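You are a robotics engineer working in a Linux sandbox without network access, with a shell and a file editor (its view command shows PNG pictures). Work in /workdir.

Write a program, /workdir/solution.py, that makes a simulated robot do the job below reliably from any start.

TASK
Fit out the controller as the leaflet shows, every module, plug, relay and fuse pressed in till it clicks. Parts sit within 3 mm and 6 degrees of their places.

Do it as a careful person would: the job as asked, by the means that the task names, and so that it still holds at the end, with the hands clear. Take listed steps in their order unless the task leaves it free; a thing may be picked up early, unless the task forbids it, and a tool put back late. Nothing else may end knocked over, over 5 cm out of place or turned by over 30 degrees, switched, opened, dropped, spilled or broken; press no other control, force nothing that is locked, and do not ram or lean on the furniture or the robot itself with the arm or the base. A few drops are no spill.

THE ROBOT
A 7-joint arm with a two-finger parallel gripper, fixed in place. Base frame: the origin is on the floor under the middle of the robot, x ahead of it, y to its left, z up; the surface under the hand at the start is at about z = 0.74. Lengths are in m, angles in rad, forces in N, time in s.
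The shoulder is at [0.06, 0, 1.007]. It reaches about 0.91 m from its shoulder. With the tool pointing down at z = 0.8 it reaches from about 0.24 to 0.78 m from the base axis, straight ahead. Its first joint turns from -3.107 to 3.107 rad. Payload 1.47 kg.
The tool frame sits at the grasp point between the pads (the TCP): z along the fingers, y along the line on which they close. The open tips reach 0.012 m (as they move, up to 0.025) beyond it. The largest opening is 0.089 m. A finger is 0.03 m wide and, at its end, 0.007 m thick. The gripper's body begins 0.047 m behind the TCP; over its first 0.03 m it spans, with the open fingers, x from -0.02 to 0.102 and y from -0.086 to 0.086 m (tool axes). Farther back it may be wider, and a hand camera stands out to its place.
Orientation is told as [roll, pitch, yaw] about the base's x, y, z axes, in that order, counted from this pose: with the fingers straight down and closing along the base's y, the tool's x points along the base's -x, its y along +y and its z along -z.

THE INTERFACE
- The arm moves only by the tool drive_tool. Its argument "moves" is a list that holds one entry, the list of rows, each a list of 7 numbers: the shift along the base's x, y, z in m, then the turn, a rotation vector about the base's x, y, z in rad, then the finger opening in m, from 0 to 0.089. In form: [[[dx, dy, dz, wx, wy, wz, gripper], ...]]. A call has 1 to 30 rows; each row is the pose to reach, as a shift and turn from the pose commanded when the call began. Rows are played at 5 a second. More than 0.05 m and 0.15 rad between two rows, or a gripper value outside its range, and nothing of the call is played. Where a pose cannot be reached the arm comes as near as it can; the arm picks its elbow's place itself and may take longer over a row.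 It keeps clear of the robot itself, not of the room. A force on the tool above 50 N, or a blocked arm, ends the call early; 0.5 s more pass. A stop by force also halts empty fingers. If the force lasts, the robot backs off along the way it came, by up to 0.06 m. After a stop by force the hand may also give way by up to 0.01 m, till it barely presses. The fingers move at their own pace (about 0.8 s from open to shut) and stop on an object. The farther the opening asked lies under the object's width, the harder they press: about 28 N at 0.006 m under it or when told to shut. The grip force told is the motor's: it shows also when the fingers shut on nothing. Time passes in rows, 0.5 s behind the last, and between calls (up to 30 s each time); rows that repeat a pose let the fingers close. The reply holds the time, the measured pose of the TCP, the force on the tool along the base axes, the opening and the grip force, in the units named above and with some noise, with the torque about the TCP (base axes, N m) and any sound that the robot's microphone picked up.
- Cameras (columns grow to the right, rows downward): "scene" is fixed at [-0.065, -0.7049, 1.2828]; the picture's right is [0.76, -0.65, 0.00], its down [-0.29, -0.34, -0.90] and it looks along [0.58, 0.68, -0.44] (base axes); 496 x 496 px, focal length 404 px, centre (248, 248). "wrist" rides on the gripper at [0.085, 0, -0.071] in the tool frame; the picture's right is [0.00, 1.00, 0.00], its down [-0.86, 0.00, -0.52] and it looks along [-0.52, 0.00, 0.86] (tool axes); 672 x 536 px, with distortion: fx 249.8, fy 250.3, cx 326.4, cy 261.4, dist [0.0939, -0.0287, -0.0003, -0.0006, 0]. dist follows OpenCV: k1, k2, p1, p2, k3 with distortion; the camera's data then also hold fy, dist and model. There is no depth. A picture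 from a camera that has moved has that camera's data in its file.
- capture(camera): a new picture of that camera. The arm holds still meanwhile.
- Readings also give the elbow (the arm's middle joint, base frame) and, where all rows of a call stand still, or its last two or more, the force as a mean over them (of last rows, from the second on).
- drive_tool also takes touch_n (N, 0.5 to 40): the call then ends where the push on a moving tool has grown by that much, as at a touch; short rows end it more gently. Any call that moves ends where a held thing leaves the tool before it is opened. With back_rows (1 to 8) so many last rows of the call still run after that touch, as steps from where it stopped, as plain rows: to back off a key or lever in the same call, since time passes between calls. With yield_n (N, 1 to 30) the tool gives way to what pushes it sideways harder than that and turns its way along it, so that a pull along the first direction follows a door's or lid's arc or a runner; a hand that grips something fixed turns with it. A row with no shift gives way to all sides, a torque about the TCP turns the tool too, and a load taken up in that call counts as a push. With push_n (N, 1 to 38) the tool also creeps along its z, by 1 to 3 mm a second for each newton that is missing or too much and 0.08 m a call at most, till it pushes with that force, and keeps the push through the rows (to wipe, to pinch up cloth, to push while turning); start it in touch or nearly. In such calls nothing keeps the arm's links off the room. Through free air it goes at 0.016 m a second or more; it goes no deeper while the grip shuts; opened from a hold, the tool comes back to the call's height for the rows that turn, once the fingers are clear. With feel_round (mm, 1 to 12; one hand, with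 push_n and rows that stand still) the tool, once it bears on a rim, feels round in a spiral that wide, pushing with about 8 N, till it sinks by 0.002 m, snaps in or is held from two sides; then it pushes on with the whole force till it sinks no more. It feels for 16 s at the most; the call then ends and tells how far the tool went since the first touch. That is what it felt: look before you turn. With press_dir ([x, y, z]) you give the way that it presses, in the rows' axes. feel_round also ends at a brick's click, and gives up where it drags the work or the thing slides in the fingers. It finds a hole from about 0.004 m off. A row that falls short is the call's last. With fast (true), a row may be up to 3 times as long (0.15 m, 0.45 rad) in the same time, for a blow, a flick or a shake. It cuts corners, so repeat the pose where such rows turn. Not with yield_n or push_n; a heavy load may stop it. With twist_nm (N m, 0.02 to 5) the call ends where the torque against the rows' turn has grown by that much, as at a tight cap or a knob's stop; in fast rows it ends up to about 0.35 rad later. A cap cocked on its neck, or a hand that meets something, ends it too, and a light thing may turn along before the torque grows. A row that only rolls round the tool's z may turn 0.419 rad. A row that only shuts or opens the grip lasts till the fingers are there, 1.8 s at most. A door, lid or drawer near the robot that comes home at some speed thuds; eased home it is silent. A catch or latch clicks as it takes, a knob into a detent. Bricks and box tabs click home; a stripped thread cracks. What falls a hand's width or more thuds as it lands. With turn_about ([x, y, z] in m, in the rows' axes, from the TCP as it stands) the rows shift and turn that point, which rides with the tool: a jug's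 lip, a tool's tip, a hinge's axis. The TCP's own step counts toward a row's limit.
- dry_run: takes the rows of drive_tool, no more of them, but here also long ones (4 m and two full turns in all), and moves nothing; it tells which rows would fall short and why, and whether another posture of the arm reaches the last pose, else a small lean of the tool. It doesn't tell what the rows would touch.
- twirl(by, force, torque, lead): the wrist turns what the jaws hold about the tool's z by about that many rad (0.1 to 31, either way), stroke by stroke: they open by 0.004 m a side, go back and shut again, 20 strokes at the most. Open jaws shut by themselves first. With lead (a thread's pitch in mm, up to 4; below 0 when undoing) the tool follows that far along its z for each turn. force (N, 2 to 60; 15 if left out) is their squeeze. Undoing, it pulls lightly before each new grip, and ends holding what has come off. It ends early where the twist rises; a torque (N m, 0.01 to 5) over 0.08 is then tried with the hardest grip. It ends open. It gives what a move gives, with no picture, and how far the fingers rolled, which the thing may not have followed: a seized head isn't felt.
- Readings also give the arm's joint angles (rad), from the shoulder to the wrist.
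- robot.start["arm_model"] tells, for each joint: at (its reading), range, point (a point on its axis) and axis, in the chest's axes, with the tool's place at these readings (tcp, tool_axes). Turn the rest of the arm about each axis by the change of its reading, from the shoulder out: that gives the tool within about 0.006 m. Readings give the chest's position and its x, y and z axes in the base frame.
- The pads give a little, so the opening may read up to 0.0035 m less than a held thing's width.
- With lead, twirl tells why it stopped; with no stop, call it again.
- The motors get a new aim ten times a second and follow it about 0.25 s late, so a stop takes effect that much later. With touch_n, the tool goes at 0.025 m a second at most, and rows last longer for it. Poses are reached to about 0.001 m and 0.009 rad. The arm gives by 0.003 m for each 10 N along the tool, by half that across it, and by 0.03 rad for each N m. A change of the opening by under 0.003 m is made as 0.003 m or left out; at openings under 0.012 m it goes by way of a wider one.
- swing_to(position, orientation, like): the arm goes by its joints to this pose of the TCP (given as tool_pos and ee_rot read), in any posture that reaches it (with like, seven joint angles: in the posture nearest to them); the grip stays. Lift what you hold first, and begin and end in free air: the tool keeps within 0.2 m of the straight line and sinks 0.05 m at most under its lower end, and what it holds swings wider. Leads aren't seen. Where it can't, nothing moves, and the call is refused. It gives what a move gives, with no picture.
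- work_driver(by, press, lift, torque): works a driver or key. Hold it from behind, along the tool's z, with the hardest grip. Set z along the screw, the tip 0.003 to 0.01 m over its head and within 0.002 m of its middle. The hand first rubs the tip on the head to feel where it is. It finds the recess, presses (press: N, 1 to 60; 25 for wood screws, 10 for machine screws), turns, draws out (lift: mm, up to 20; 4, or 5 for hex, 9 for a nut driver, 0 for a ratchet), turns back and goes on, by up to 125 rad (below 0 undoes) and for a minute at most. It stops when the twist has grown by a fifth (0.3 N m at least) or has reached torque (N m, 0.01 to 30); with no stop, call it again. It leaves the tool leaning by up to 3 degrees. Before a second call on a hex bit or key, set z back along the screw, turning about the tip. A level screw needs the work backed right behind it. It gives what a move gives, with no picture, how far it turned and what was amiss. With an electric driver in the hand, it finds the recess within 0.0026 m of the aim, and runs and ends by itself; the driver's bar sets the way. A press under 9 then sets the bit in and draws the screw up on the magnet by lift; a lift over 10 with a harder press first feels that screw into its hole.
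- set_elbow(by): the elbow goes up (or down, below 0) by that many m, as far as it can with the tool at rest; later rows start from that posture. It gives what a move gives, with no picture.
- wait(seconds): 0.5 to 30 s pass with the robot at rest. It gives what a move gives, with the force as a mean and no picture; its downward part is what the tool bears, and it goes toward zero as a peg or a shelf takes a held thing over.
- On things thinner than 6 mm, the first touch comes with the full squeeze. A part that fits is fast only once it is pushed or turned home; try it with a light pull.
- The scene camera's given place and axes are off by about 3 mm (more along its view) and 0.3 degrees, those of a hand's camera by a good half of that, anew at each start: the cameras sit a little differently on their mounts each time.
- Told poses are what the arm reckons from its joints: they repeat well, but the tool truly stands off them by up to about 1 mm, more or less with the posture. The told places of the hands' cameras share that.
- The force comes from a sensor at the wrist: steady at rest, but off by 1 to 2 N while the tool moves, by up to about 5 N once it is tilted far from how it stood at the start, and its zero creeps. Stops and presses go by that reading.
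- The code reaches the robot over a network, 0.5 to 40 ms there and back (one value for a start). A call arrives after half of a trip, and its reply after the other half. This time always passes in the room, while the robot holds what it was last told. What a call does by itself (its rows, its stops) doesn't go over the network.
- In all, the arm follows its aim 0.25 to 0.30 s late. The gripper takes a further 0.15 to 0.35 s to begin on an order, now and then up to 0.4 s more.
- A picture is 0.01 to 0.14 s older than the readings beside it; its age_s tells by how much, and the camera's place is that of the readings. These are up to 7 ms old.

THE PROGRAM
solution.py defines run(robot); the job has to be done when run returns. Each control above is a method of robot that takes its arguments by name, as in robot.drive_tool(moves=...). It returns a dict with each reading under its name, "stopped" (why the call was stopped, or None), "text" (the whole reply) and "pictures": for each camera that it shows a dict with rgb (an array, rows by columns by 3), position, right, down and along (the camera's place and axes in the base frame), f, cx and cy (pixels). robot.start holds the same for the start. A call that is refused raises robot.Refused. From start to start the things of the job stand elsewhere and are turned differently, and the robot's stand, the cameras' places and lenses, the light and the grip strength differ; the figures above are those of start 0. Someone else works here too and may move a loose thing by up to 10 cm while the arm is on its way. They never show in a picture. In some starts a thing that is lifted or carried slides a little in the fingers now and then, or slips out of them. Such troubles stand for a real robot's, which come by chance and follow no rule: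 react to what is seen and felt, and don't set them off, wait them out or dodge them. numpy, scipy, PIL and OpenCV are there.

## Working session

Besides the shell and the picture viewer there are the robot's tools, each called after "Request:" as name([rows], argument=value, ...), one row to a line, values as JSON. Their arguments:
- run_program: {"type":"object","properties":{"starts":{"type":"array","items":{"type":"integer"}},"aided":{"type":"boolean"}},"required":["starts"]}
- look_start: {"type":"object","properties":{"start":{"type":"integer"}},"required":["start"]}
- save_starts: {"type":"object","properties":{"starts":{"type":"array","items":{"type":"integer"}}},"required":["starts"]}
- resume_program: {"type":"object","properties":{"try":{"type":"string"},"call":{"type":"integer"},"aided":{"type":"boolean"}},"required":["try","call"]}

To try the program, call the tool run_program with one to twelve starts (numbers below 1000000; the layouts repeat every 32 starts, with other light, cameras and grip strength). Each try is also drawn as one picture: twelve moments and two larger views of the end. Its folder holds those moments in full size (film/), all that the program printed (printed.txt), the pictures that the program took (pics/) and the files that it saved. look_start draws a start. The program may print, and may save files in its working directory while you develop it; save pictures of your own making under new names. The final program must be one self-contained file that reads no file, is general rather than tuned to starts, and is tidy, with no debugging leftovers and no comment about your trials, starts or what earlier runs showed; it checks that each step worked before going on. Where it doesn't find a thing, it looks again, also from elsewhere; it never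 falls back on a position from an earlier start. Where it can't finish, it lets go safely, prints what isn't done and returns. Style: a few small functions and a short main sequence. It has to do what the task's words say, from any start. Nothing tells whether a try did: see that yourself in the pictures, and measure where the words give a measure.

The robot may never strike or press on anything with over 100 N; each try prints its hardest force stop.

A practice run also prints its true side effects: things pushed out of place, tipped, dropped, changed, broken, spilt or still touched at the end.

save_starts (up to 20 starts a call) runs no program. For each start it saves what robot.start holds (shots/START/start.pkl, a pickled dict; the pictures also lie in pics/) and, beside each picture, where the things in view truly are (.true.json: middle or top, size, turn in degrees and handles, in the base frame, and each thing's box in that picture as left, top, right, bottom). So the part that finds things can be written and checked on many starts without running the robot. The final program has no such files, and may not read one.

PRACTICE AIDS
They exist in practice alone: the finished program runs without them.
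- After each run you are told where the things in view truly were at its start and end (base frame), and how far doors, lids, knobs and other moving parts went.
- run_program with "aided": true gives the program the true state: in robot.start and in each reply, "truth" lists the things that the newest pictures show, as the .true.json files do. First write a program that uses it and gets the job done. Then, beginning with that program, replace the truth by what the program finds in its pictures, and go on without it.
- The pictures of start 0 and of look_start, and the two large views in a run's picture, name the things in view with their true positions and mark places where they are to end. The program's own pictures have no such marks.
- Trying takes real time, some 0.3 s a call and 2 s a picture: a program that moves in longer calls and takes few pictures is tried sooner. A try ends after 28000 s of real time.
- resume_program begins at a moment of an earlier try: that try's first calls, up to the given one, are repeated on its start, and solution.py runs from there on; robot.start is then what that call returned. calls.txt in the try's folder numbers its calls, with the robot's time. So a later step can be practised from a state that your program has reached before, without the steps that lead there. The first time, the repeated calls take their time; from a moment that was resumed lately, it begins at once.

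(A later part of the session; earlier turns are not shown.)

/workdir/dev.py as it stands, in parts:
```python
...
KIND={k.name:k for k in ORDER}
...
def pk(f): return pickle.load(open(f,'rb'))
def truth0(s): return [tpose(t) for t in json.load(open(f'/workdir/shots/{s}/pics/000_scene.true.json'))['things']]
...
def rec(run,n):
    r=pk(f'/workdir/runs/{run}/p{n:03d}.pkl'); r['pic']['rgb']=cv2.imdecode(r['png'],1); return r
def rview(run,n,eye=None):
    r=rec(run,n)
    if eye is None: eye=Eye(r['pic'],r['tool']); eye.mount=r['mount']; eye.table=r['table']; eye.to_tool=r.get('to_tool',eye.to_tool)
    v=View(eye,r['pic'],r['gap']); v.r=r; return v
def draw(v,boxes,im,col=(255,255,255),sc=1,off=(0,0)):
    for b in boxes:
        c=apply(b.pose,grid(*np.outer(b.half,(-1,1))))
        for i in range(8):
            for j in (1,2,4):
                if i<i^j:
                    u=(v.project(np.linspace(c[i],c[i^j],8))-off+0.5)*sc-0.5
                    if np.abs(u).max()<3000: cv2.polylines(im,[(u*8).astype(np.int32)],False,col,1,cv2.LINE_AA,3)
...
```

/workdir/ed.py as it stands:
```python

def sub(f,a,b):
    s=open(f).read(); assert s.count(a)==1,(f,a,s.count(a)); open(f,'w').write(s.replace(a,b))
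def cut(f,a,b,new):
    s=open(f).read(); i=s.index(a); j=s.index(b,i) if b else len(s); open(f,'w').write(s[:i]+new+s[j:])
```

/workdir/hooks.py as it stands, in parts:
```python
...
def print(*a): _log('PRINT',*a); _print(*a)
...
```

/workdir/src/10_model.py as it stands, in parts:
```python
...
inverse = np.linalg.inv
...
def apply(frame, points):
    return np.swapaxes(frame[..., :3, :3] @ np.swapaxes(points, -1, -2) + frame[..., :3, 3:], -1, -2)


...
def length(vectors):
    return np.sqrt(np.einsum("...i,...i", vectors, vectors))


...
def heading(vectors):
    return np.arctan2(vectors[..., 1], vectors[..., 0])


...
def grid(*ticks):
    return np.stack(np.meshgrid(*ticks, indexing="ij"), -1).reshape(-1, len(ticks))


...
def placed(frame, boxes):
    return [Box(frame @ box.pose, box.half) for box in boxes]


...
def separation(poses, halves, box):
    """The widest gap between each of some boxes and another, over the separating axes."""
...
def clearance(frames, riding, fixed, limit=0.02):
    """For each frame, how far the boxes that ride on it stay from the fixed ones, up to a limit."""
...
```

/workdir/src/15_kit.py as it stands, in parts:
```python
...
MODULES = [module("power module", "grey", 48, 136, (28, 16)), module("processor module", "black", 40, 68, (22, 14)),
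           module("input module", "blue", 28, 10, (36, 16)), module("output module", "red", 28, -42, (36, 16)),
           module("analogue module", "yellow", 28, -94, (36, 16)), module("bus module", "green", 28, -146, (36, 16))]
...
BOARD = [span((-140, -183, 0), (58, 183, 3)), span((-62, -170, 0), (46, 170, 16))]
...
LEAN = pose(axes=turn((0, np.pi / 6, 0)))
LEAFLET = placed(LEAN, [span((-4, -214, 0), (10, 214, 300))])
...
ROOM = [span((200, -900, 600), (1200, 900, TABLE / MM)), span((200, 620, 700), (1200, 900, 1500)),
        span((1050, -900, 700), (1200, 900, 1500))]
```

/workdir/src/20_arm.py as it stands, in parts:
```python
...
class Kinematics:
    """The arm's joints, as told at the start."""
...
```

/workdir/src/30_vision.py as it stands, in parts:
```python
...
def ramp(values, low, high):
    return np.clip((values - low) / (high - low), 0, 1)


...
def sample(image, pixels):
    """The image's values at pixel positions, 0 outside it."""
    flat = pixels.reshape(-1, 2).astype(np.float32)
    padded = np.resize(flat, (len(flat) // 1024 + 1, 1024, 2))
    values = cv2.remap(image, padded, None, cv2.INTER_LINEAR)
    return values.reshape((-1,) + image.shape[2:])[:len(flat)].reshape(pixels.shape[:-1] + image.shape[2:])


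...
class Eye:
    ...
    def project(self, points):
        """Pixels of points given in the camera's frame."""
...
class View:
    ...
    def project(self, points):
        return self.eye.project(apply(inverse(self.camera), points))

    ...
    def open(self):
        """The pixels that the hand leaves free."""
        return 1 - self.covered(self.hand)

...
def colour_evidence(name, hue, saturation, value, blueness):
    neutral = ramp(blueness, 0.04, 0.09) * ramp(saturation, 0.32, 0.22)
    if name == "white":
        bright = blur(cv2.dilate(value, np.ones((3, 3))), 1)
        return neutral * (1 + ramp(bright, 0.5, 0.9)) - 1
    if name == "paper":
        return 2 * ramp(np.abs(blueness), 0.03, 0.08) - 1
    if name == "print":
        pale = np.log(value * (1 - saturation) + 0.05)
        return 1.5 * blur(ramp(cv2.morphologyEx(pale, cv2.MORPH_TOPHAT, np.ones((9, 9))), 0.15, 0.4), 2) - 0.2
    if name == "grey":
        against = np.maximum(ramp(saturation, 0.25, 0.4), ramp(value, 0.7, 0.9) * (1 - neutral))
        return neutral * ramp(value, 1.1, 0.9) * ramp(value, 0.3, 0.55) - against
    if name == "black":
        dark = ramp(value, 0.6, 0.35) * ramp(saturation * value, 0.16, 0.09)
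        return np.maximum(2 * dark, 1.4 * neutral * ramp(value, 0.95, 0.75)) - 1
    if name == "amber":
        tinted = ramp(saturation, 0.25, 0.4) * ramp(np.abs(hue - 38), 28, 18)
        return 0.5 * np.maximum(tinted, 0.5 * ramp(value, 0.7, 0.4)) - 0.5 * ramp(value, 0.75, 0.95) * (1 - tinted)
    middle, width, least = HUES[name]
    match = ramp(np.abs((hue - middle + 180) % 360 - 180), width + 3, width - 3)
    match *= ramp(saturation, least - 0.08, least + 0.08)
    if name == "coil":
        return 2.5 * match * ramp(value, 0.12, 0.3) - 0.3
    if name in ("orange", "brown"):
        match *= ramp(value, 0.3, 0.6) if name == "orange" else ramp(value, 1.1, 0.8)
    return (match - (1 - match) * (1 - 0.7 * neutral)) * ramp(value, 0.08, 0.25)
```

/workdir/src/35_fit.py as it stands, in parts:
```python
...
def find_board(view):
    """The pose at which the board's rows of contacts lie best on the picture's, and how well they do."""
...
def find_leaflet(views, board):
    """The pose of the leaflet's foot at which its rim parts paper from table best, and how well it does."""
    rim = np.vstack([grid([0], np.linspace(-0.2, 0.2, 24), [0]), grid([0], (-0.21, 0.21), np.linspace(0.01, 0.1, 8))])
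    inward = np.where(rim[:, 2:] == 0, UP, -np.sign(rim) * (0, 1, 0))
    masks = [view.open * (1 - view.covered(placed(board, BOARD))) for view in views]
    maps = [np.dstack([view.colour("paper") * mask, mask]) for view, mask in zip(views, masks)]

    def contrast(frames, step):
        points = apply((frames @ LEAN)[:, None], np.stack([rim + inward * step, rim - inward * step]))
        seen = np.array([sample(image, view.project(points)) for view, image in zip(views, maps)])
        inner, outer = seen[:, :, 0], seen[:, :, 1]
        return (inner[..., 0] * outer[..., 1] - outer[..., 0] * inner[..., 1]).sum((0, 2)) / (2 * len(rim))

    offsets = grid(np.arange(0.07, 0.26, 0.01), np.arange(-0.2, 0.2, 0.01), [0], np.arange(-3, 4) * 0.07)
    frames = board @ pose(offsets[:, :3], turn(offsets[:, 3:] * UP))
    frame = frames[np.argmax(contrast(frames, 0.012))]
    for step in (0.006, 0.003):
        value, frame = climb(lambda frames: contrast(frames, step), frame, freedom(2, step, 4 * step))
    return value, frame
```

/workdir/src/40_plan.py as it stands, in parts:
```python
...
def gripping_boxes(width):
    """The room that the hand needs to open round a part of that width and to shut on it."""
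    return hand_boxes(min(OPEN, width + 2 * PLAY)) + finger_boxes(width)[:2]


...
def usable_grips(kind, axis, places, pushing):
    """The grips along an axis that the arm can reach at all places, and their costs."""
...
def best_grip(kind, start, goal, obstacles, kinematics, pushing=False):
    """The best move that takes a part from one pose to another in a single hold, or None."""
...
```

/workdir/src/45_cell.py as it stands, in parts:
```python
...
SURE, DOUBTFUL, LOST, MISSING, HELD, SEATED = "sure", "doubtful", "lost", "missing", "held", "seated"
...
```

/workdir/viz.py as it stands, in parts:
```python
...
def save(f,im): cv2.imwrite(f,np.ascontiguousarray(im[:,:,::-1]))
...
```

View /workdir/v/a.png

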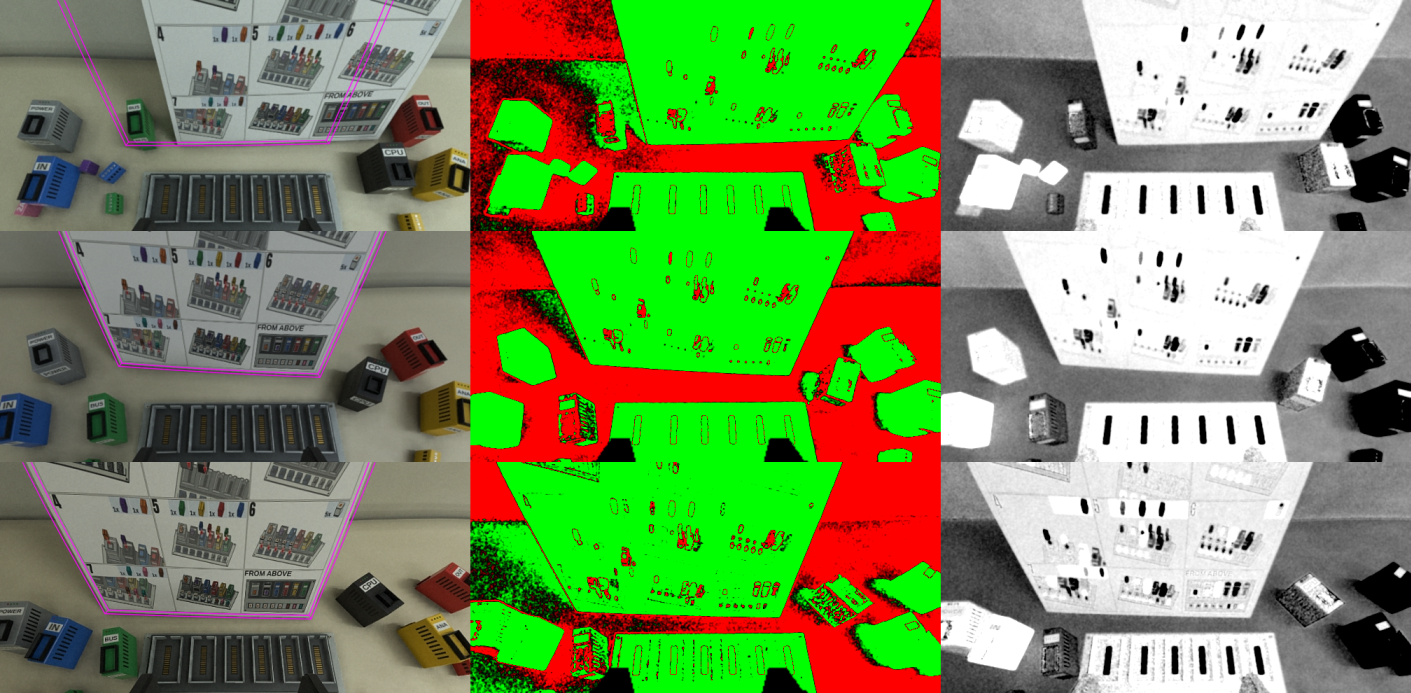

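```bash
cd /workdir && python3 - <<'EOF'
from ed import *
sub('src/30_vision.py','''        return 2 * ramp(np.abs(blueness), 0.03, 0.08) - 1
''','''        return (2 * ramp(blueness, 0.03, 0.08) - 1) * ramp(saturation, 0.5, 0.35)
''')
sub('src/35_fit.py','''np.linspace(0.01, 0.1, 8))])''','''np.linspace(0.01, 0.2, 14))])''')
from dev import *
ims=[]
for run in sorted(glob.glob('runs/018*'))+['runs/015_start6','runs/015_start9','runs/014_start1']:
    run=run[5:]; r=rec(run,12); V=[rview(run,1)]; V.append(rview(run,2,V[0].eye)); V[0].eye.table=r['table']
    b=find_board(V[1]); q,F=find_leaflet(V,b[1]); print(run,round(b[0],2),round(q,2),(F[:3,3]*1000).round(),np.degrees(heading(F[:3,0])).round(1),(r['leaflet'][0][0][1,3]*1000).round())
    V[0].eye.mount=r['mount']
    pts=apply(F@LEAN,grid(np.arange(0.2,0,-0.0007),np.arange(0.215,-0.215,-0.0007),[0])[:,::-1]*1.0); im=sample(V[0].image,V[0].project(pts)).reshape(286,-1,3)
    ims.append(np.clip(im/np.percentile(im,90,axis=(0,1))*230,0,255).astype(np.uint8))
viz.save('v/a.png',np.vstack([np.hstack(ims[i:i+2]) for i in range(0,8,2)]))
EOF
```

```text
018_start32 1.0 1.08 [ 766. -103.  740.] 1.4 1.0
018_start33 1.0 0.8 [773.  21. 740.] -3.6 16.0
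018_start34 0.99 1.21 [753.  41. 740.] 0.7 45.0
018_start35 0.99 1.37 [758. -34. 740.] 0.3 -34.0
018_start36 0.99 1.42 [744.  24. 740.] 2.3 28.0
018_start37 0.99 1.19 [755. -84. 740.] -1.7 -89.0
018_start39 0.99 0.71 [787. -49. 740.] -2.7 -62.0
018_start40 0.99 1.41 [744.  43. 740.] -1.8 41.0
015_start6 0.99 0.74 [ 771. -111.  740.] 0.2 -111.0
015_start9 0.99 0.9 [783. -70. 740.] 0.3 -70.0
014_start1 0.99 0.73 [782.  16. 740.] -3.5 13.0
```

View /workdir/v/a.png

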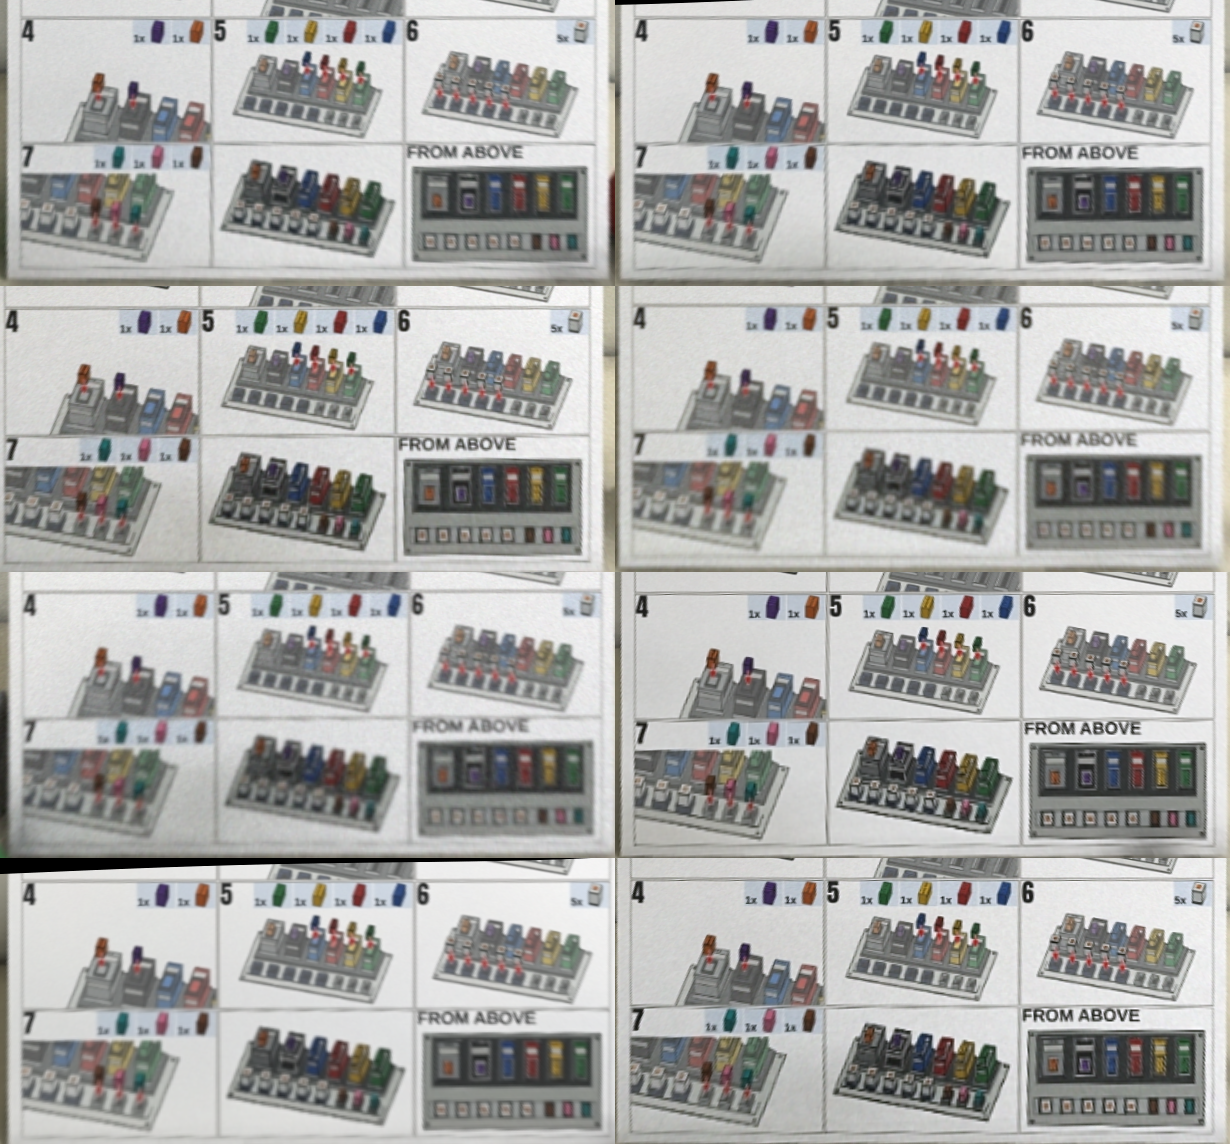

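```bash
cd /workdir && python3 - <<'EOF'
from dev import *
ims=[]
for run,n in (('018_start32',9),('018_start32',10),('018_start36',22),('018_start36',23)):
    r=rec(run,12); V=[rview(run,1)]; V.append(rview(run,2,V[0].eye)); V[0].eye.table=r['table']; V[0].eye.mount=r['mount']
    q,F=find_leaflet(V,r['board']); print(F[:3,3])
    v=rview(run,n); im=(np.clip(v.image/v.eye.table*0.7,0,1)**0.7*255).astype(np.uint8); draw(v,placed(F,LEAFLET),im,(255,0,255)); ims.append(im[:400])
viz.save('v/a.png',np.vstack([np.hstack(ims[:2]),np.hstack(ims[2:])]))
r=rec('018_start36',23); kin=Kinematics(pk('shots/4/start.pkl')); k=MODULES[0]; F0=r['parts'][0][1]
sol=[b for p in r['parts'][1:] if p[2] in (SURE,DOUBTFUL) for b in placed(p[1],KIND[p[0]].bulk)]; fix=ROOM+placed(r['board'],BOARD); seat=r['board']@k.seats[0]
for nm,obs in (('all',fix+sol+placed(F,LEAFLET)),('no parts',fix+placed(F,LEAFLET)),('sheet only',fix+sol+placed(F,LEAFLET[:1])),('no leaf',fix+sol)):
    for g,push in ((seat,True),(F0,False)):
        m=best_grip(k,F0,g,obs,kin,push); print(nm,push,m and (m.axis,np.degrees(np.arccos(-(F0@m.grip)[2,2])).round(),(m.grip[:3,3]*1000).round()))
EOF
```

```text
[ 0.77 -0.1   0.74]
[ 0.77 -0.1   0.74]
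[0.75 0.02 0.74]
[0.75 0.02 0.74]
all True None
all False None
no parts True None
no parts False None
sheet only True None
sheet only False None
no leaf True (1, np.float64(25.0), array([-3., -0., 15.]))
no leaf False (1, np.float64(25.0), array([-3., -0., 15.]))
```

View /workdir/v/a.png

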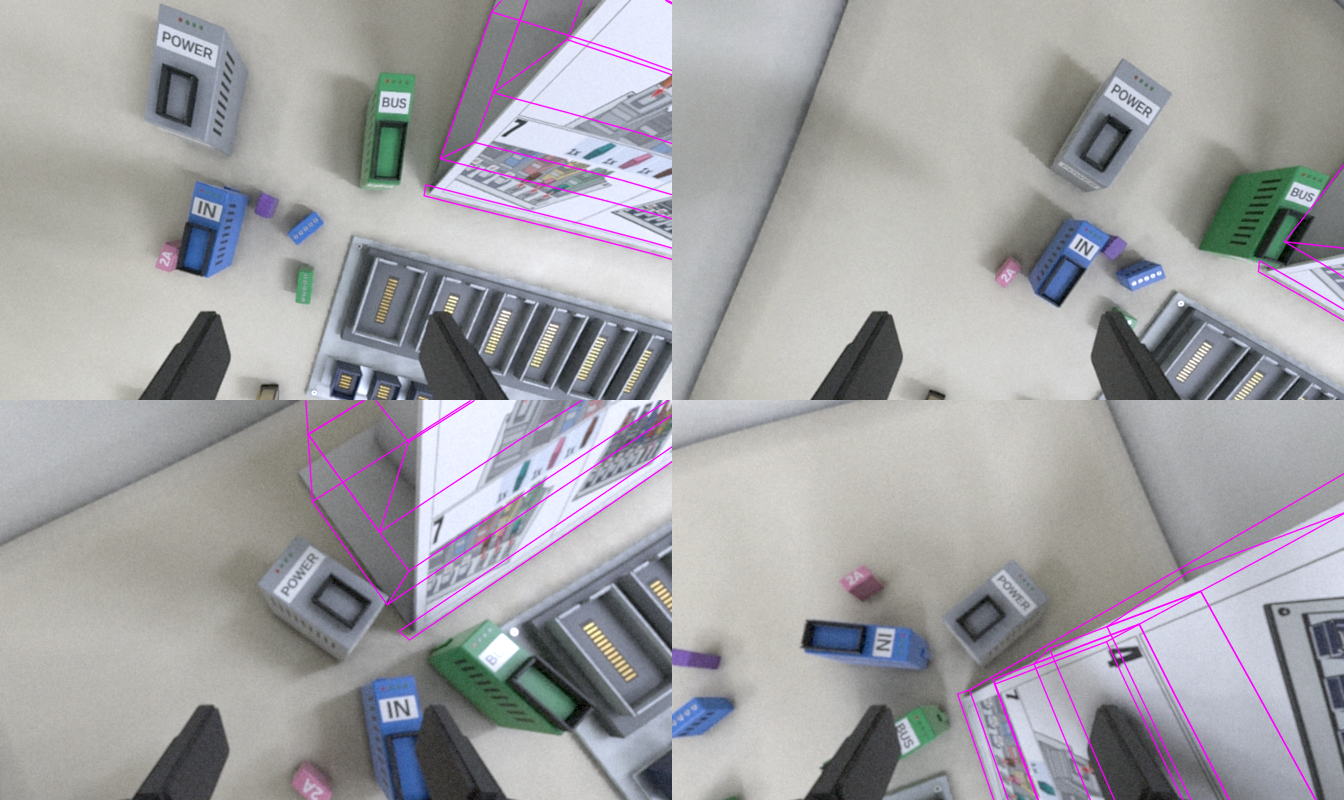

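```bash
cd /workdir && cat > tlay.py <<'EOF'
from dev import *
RUNS={0:'018_start32',1:'018_start33',2:'018_start34',3:'018_start35',4:'018_start36',5:'018_start37',7:'018_start39',8:'018_start40',6:'015_start6',9:'015_start9'}
def leaflets():
    if not os.path.exists('v/leaf.pkl'):
        out={}
        for s,run in RUNS.items():
            r=rec(run,12); V=[rview(run,1)]; V.append(rview(run,2,V[0].eye)); V[0].eye.table=r['table']; V[0].eye.mount=r['mount']
            out[s]=(find_leaflet(V,r['board'])[1],r['board'])
        pickle.dump(out,open('v/leaf.pkl','wb'))
    return pk('v/leaf.pkl')
def depth(frames,riding,fixed):
    poses=frames[:,None]@np.array([b.pose for b in riding]); halves=np.array([b.half for b in riding])
    return np.min([separation(poses.reshape(-1,4,4),np.tile(halves,(len(frames),1)),b).reshape(len(frames),-1) for b in fixed],0)
if __name__=='__main__':
  for s,(F,board) in leaflets().items():
    kin=Kinematics(pk(f'shots/{s}/start.pkl')); T=truth0(s); sheet_=placed(F,LEAFLET[:1])
    for k,P in T:
        q=(inverse(F)@P)[:3,3]*1000
        if q[0]>-70 and abs(q[1])<300:
            g,c=usable_grips(k,1,(P,),False); T_=P@g[:3000]; ok=clearance(T_,gripping_boxes(k.size[1]),ROOM[:1])>0.0015; T_=T_[ok]
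            d=depth(T_,gripping_boxes(k.size[1]),sheet_); b=d.min(1).argmax()
            print(s,k.name,q.round(),'yaw',np.degrees(heading(P[:3,0])-heading(F[:3,0])).round(),'best',(d.min(1).max()*1000).round(1),'box',d[b].argmin(),'lean',np.degrees(np.arccos(-T_[b,2,2])).round(),'first',(d[0].min()*1000).round(1),d[0].argmin())
  for n in range(19,100):
    r=rec('018_start32',n)
    if r['held'] is None and r['gap']<0.03 and length(r['tool'][:2,3]-(0.798,-0.362))<0.05:
        F=leaflets()[0][0]; print(n,(depth(r['tool'][None],gripping_boxes(0.028),placed(F,LEAFLET[:1]))[0]*1000).round()); break
EOF
python3 tlay.py
```

```text
0 output module [  23. -259.   28.] yaw -2.0 best 16.2 box 2 lean 55.0 first 11.7 4
0 bus module [ 30. 276.  28.] yaw 11.0 best 28.2 box 3 lean 50.0 first 11.9 7
1 processor module [ -31. -276.   28.] yaw -21.0 best 53.0 box 0 lean 45.0 first 35.5 2
2 processor module [  14. -292.   28.] yaw 20.0 best 52.0 box 0 lean 65.0 first 29.1 13
2 input module [-69. 244.  28.] yaw -9.0 best 85.3 box 16 lean 55.0 first 8.6 13
3 bus module [-64. 263.  28.] yaw -22.0 best 88.6 box 17 lean 45.0 first 10.2 13
4 power module [ 57. 266.  28.] yaw 20.0 best -1.1 box 3 lean 55.0 first -16.4 7
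4 processor module [ -16. -292.   28.] yaw -5.0 best 58.4 box 2 lean 55.0 first 39.5 4
4 input module [-55. 279.  28.] yaw -25.0 best 88.6 box 16 lean 50.0 first 9.5 13
4 bus module [-63. 192.  28.] yaw 10.0 best 75.6 box 1 lean 65.0 first -0.5 13
7 analogue module [ -51. -291.   28.] yaw -11.0 best 82.4 box 0 lean 55.0 first 56.2 2
6 analogue module [ -65. -271.   28.] yaw -13.0 best 81.6 box 0 lean 55.0 first 49.0 0
9 analogue module [ -40. -264.   28.] yaw 2.0 best 59.6 box 16 lean 60.0 first 27.4 0
9 bus module [-61. 265.  28.] yaw 13.0 best 76.1 box 1 lean 55.0 first 41.5 1
66 [ 19.  63.  13.  64.  14.  65.  28.  65.  48.  37.  58.  83. 123.  28.  28.  39.  24.  59.]
```

```bash
cd /workdir && ls && wc -l src/*.py && cat build.sh && cat src/10_model.py src/15_kit.py
```

```text
__pycache__
ba.py
build.sh
cam4.npy
col.py
col2.py
crop.py
dev.py
dims.py
dims2.py
dims3.py
dims4.py
ed.py
exp1.py
exp2.py
exp3.py
exp4.py
exp5.py
exp6.py
exp7.py
exp8.py
hooks.py
lg.sh
lib0.py
lib1.py
old
pics
runs
shots
solution.py
src
start0
t1.py
tcal.py
tdrop.py
teval.py
tfalse.py
tfind.py
tgrip.py
thue.py
tlay.py
tleaf.py
tplan.py
tsim.py
tsim2.py
tsim3.py
tslide.py
tslide2.py
ttrack.py
v
viz.py
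zoom.py
zoom2.py
  152 src/10_model.py
   80 src/15_kit.py
  154 src/20_arm.py
  154 src/30_vision.py
  315 src/35_fit.py
  153 src/40_plan.py
  170 src/45_cell.py
  134 src/50_main.py
 1312 total
#!/bin/bash
cd /workdir; cat src/[1-5]*.py > solution.py
for f in "$@"; do cat $f >> solution.py; done
python3 -c "exec(compile(open('/workdir/solution.py').read(),'s','exec'))" && rm -f log.txt && wc -l solution.py
"""Fit out the controller: modules, supply plug and key, terminal plugs, relays and fuses.

The wrist camera finds the board, the leaflet and the loose parts. Each part is then picked,
measured in the hand and pushed home until it snaps. A part that has been moved or has slipped
is looked for again, and is set down in a better way first if it cannot go in as it lies.
"""
import itertools
from collections import namedtuple
from functools import cached_property

import cv2
import numpy as np
from scipy import ndimage
from scipy.optimize import least_squares
from scipy.spatial.transform import Rotation

MM = 0.001
TABLE = 0.74
UP = np.array([0.0, 0.0, 1.0])
RANDOM = np.random.default_rng(0)


class Trouble(Exception):
    """A step did not work out as planned."""


# ---------------------------------------------------------------- geometry
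# A pose is a 4 x 4 matrix. Most of these functions also take stacks of poses.

Box = namedtuple("Box", "pose half")
inverse = np.linalg.inv


def pose(position=(0, 0, 0), axes=np.eye(3)):
    matrix = np.zeros(np.broadcast_shapes(np.shape(position)[:-1], np.shape(axes)[:-2]) + (4, 4))
    matrix[..., :3, :3], matrix[..., :3, 3], matrix[..., 3, 3] = axes, position, 1
    return matrix


def turn(vector):
    return Rotation.from_rotvec(vector).as_matrix()


def turn_between(start, end):
    return Rotation.from_matrix(end[..., :3, :3] @ start[:3, :3].T).as_rotvec()


def apart(first, second):
    """The distance and the angle between two poses."""
    return length(first[:3, 3] - second[:3, 3]), length(turn_between(first, second))


def apply(frame, points):
    return np.swapaxes(frame[..., :3, :3] @ np.swapaxes(points, -1, -2) + frame[..., :3, 3:], -1, -2)


def raised(frame, height):
    return pose(UP * height) @ frame


def length(vectors):
    return np.sqrt(np.einsum("...i,...i", vectors, vectors))


def unit(vectors):
    return vectors / (length(vectors)[..., None] + 1e-12)


def heading(vectors):
    return np.arctan2(vectors[..., 1], vectors[..., 0])


def wrapped(angle):
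    return (angle + np.pi) % (2 * np.pi) - np.pi


def grid(*ticks):
    return np.stack(np.meshgrid(*ticks, indexing="ij"), -1).reshape(-1, len(ticks))


def span(low, high):
    """The box between two corners given in mm."""
    low, high = np.array(low) * MM, np.array(high) * MM
    return Box(pose((low + high) / 2), np.abs(high - low) / 2)


def collar(x, y, long, wide, foot, top):
    """The four walls of a socket for a part of that length and width, all in mm."""
    a, b, wall = long / 2 + 0.4, wide / 2 + 0.4, 2.9
    return [box for s in (-1, 1) for box in (
        span((x + s * a, y - b - wall, foot), (x + s * (a + wall), y + b + wall, top)),
        span((x - a - wall, y + s * b, foot), (x + a + wall, y + s * (b + wall), top)))]


def placed(frame, boxes):
    return [Box(frame @ box.pose, box.half) for box in boxes]


def outside(points, box):
    """How far points lie outside a box."""
    local = (points - box.pose[:3, 3]) @ box.pose[:3, :3]
    return length(np.maximum(np.abs(local) - box.half, 0))


def separation(poses, halves, box):
    """The widest gap between each of some boxes and another, over the separating axes."""
    local = inverse(box.pose) @ poses
    own = np.swapaxes(local[:, :3, :3], 1, 2)
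    other = np.broadcast_to(np.eye(3), own.shape)
    crossed = np.cross(own[:, :, None], other[:, None]).reshape(-1, 9, 3)
    axes = np.concatenate([own, other, unit(crossed)], 1)
    extent = np.abs(axes) @ box.half + (np.abs(axes @ local[:, :3, :3]) * halves[:, None]).sum(-1)
    return (np.abs(axes @ local[:, :3, 3:])[..., 0] - extent).max(1)


def clearance(frames, riding, fixed, limit=0.02):
    """For each frame, how far the boxes that ride on it stay from the fixed ones, up to a limit."""
    if not len(frames):
        return np.zeros(0)
    poses = frames[:, None] @ np.array([box.pose for box in riding])
    halves = np.array([box.half for box in riding])
    centres, radii = poses[..., :3, 3], length(halves)
    middle = centres.mean((0, 1))
    extent = (length(centres - middle) + radii).max()
    least = np.full(len(frames), limit)
    for box in fixed:
        if outside(middle, box) < extent + limit:
            at, which = np.nonzero((outside(centres, box) - radii < least[:, None]) & (least[:, None] > 0))
            if len(at):
                np.minimum.at(least, at, separation(poses[at, which], halves[which], box))
    return least


def first_hits(eye, points, boxes):
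    """For each point, the share of the way from the eye to it that is free of boxes."""
    shares = np.ones(len(points))
    centres = np.array([box.pose[:3, 3] for box in boxes]).reshape(-1, 3) - eye
    cones = length(centres) ** 2 - np.array([box.half @ box.half for box in boxes])
    within = centres @ unit(points - eye).T > np.where(cones > 0, np.sqrt(np.abs(cones)), -np.inf)[:, None]
    for k in np.flatnonzero(within.any(1)):
        axes, half, near = boxes[k].pose[:3, :3].T, boxes[k].half[:, None], np.flatnonzero(within[k])
        origin, way = -axes @ centres[k, :, None], axes @ (points[near] - eye).T + 1e-12
        a, b = (-half - origin) / way, (half - origin) / way
        enter, leave = np.minimum(a, b).max(0), np.maximum(a, b).min(0)
        shares[near] = np.minimum(shares[near], np.where((enter < leave) & (leave > 0), enter, 1))
    return shares


def hidden(eye, points, boxes):
    return first_hits(eye, points, boxes) < 1


# ---------------------------------------------------------------- the kit and the leaflet's steps
# A part's frame is at its middle, x towards the board's rear and z up. The board's frame is on the
# table under the middle of the module row. Measures are given in mm; a seat is where a foot goes.

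class Kind:
    """One sort of part: its body, what stands out from it and the marks on its faces."""

    def __init__(self, name, colour, size, depth, seats, extras=(), marks=()):
        self.name, self.colour, self.size, self.depth = name, colour, np.array(size) * MM, depth * MM
        self.seats = [pose(np.array(seat) * MM + UP * self.size[2] / 2) for seat in seats]
        self.body, self.extras, self.marks = Box(pose(), self.size / 2), list(extras), list(marks)
        self.bulk = [self.body] + self.extras
        self.keyed = bool(extras)

    @cached_property
    def grips(self):
        return [grip_table(self, axis) for axis in range(3)]

    @cached_property
    def skin(self):
        return skin_points(self)

    @cached_property
    def hull(self):
        return np.vstack([hull_points(box) for box in self.bulk])

    @cached_property
    def outline(self):
        return edge_points(self)


def module(name, colour, width, y, socket):
    side = width / 2
    walls = collar(-16, 0, *socket, 28, 35)
    marks = [("white", span((13, 2.5 - side, 28), (27, side - 2.5, 28.5))),
             (None, span((-40.5, 2.5 - side, 3), (-40, side - 2.5, 17))),
             (colour, span((-19.3 - socket[0] / 2, -3.3 - socket[1] / 2, 28),
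                            (-12.7 + socket[0] / 2, 3.3 + socket[1] / 2, 35)))]
    marks += [(colour, span((x - 1, -side - 0.1, 3), (x + 1, side + 0.1, 19))) for x in range(-28, 29, 7)]
    return Kind(name, colour, (80, width, 56), 10, [(0, y, 16)], walls + [span((40, -4, -28), (43, 4, -4))], marks)


def plug(name, colour, long, y):
    poles = np.linspace(4 - long / 2, long / 2 - 4, round(long / 7)) * 0.92
    marks = [(colour, span((x - 2, -2, 13), (x + 2, 2, 13.2))) for x in poles]
    marks += [(colour, span((x - 2, -8.1, 2), (x + 2, 8.1, 7))) for x in poles]
    return Kind(name, colour, (long, 16, 26), 7, [(-16, y, 72)], marks=marks)


def fuse(name, colour, y):
    return Kind(name, colour, (28, 14, 28), 8, [(-105, y, 18)], marks=[("print", span((-8, -4, 14), (8, 4, 14.2)))])


KEY = Kind("memory key", "purple", (22, 14, 26), 7, [(-16, 68, 72)],
           marks=[("purple", span((x - 0.6, -7.7, -3), (x + 0.6, 7.7, 13.5))) for x in (-6, 0, 6)])
RELAY = Kind("relay", "amber", (28, 22, 36), 8, [(-105, y, 18) for y in (152, 106, 60, 14, -32)],
             marks=[("white", span((-14, -11, 16), (14, 11, 18.2))), ("black", span((-14, -11, -18.2), (14, 11, -13))),
                    ("orange", span((-5, -4, 18), (5, 4, 19))), ("coil", span((-4, -11, -10), (4, 11, 8)))])
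MODULES = [module("power module", "grey", 48, 136, (28, 16)), module("processor module", "black", 40, 68, (22, 14)),
           module("input module", "blue", 28, 10, (36, 16)), module("output module", "red", 28, -42, (36, 16)),
           module("analogue module", "yellow", 28, -94, (36, 16)), module("bus module", "green", 28, -146, (36, 16))]
PLUGS = [plug("supply plug", "orange", 28, 136), KEY, plug("blue plug", "blue", 36, 10), plug("red plug", "red", 36, -42),
         plug("yellow plug", "yellow", 36, -94), plug("green plug", "green", 36, -146)]
FUSES = [fuse("1 A fuse", "brown", -80), fuse("2 A fuse", "pink", -119), fuse("4 A fuse", "teal", -158)]
ORDER = MODULES + PLUGS + [RELAY] + FUSES

SOCKETS = [(seat[:3, 3] / MM - UP * kind.size[2] / MM / 2, kind.size / MM)
           for kind in MODULES + [RELAY] + FUSES for seat in kind.seats]
BOARD = [span((-140, -183, 0), (58, 183, 3)), span((-62, -170, 0), (46, 170, 16))]
BOARD += [wall for (x, y, _), size in SOCKETS for wall in collar(x, y, *size[:2], 3, 26)]
BOARD += [span((x - 14, y - size[1] / 2, 3), (x + 14, y + size[1] / 2, z - 0.2)) for (x, y, z), size in SOCKETS[6:]]
CONTACTS = [(foot + np.outer(np.arange(count) * 4 - 2 * count + 1, (1, 0, 0))) * MM
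            for foot, size in SOCKETS for count in [13 if size[0] > 50 else 4]]
LEAN = pose(axes=turn((0, np.pi / 6, 0)))
LEAFLET = placed(LEAN, [span((-4, -214, 0), (10, 214, 300))])
LEAFLET += [span((foot * 0.58 + 35, -210, foot), (160, 210, foot + 60)) for foot in (0, 60, 120)]
ROOM = [span((200, -900, 600), (1200, 900, TABLE / MM)), span((200, 620, 700), (1200, 900, 1500)),
        span((1050, -900, 700), (1200, 900, 1500))]
```

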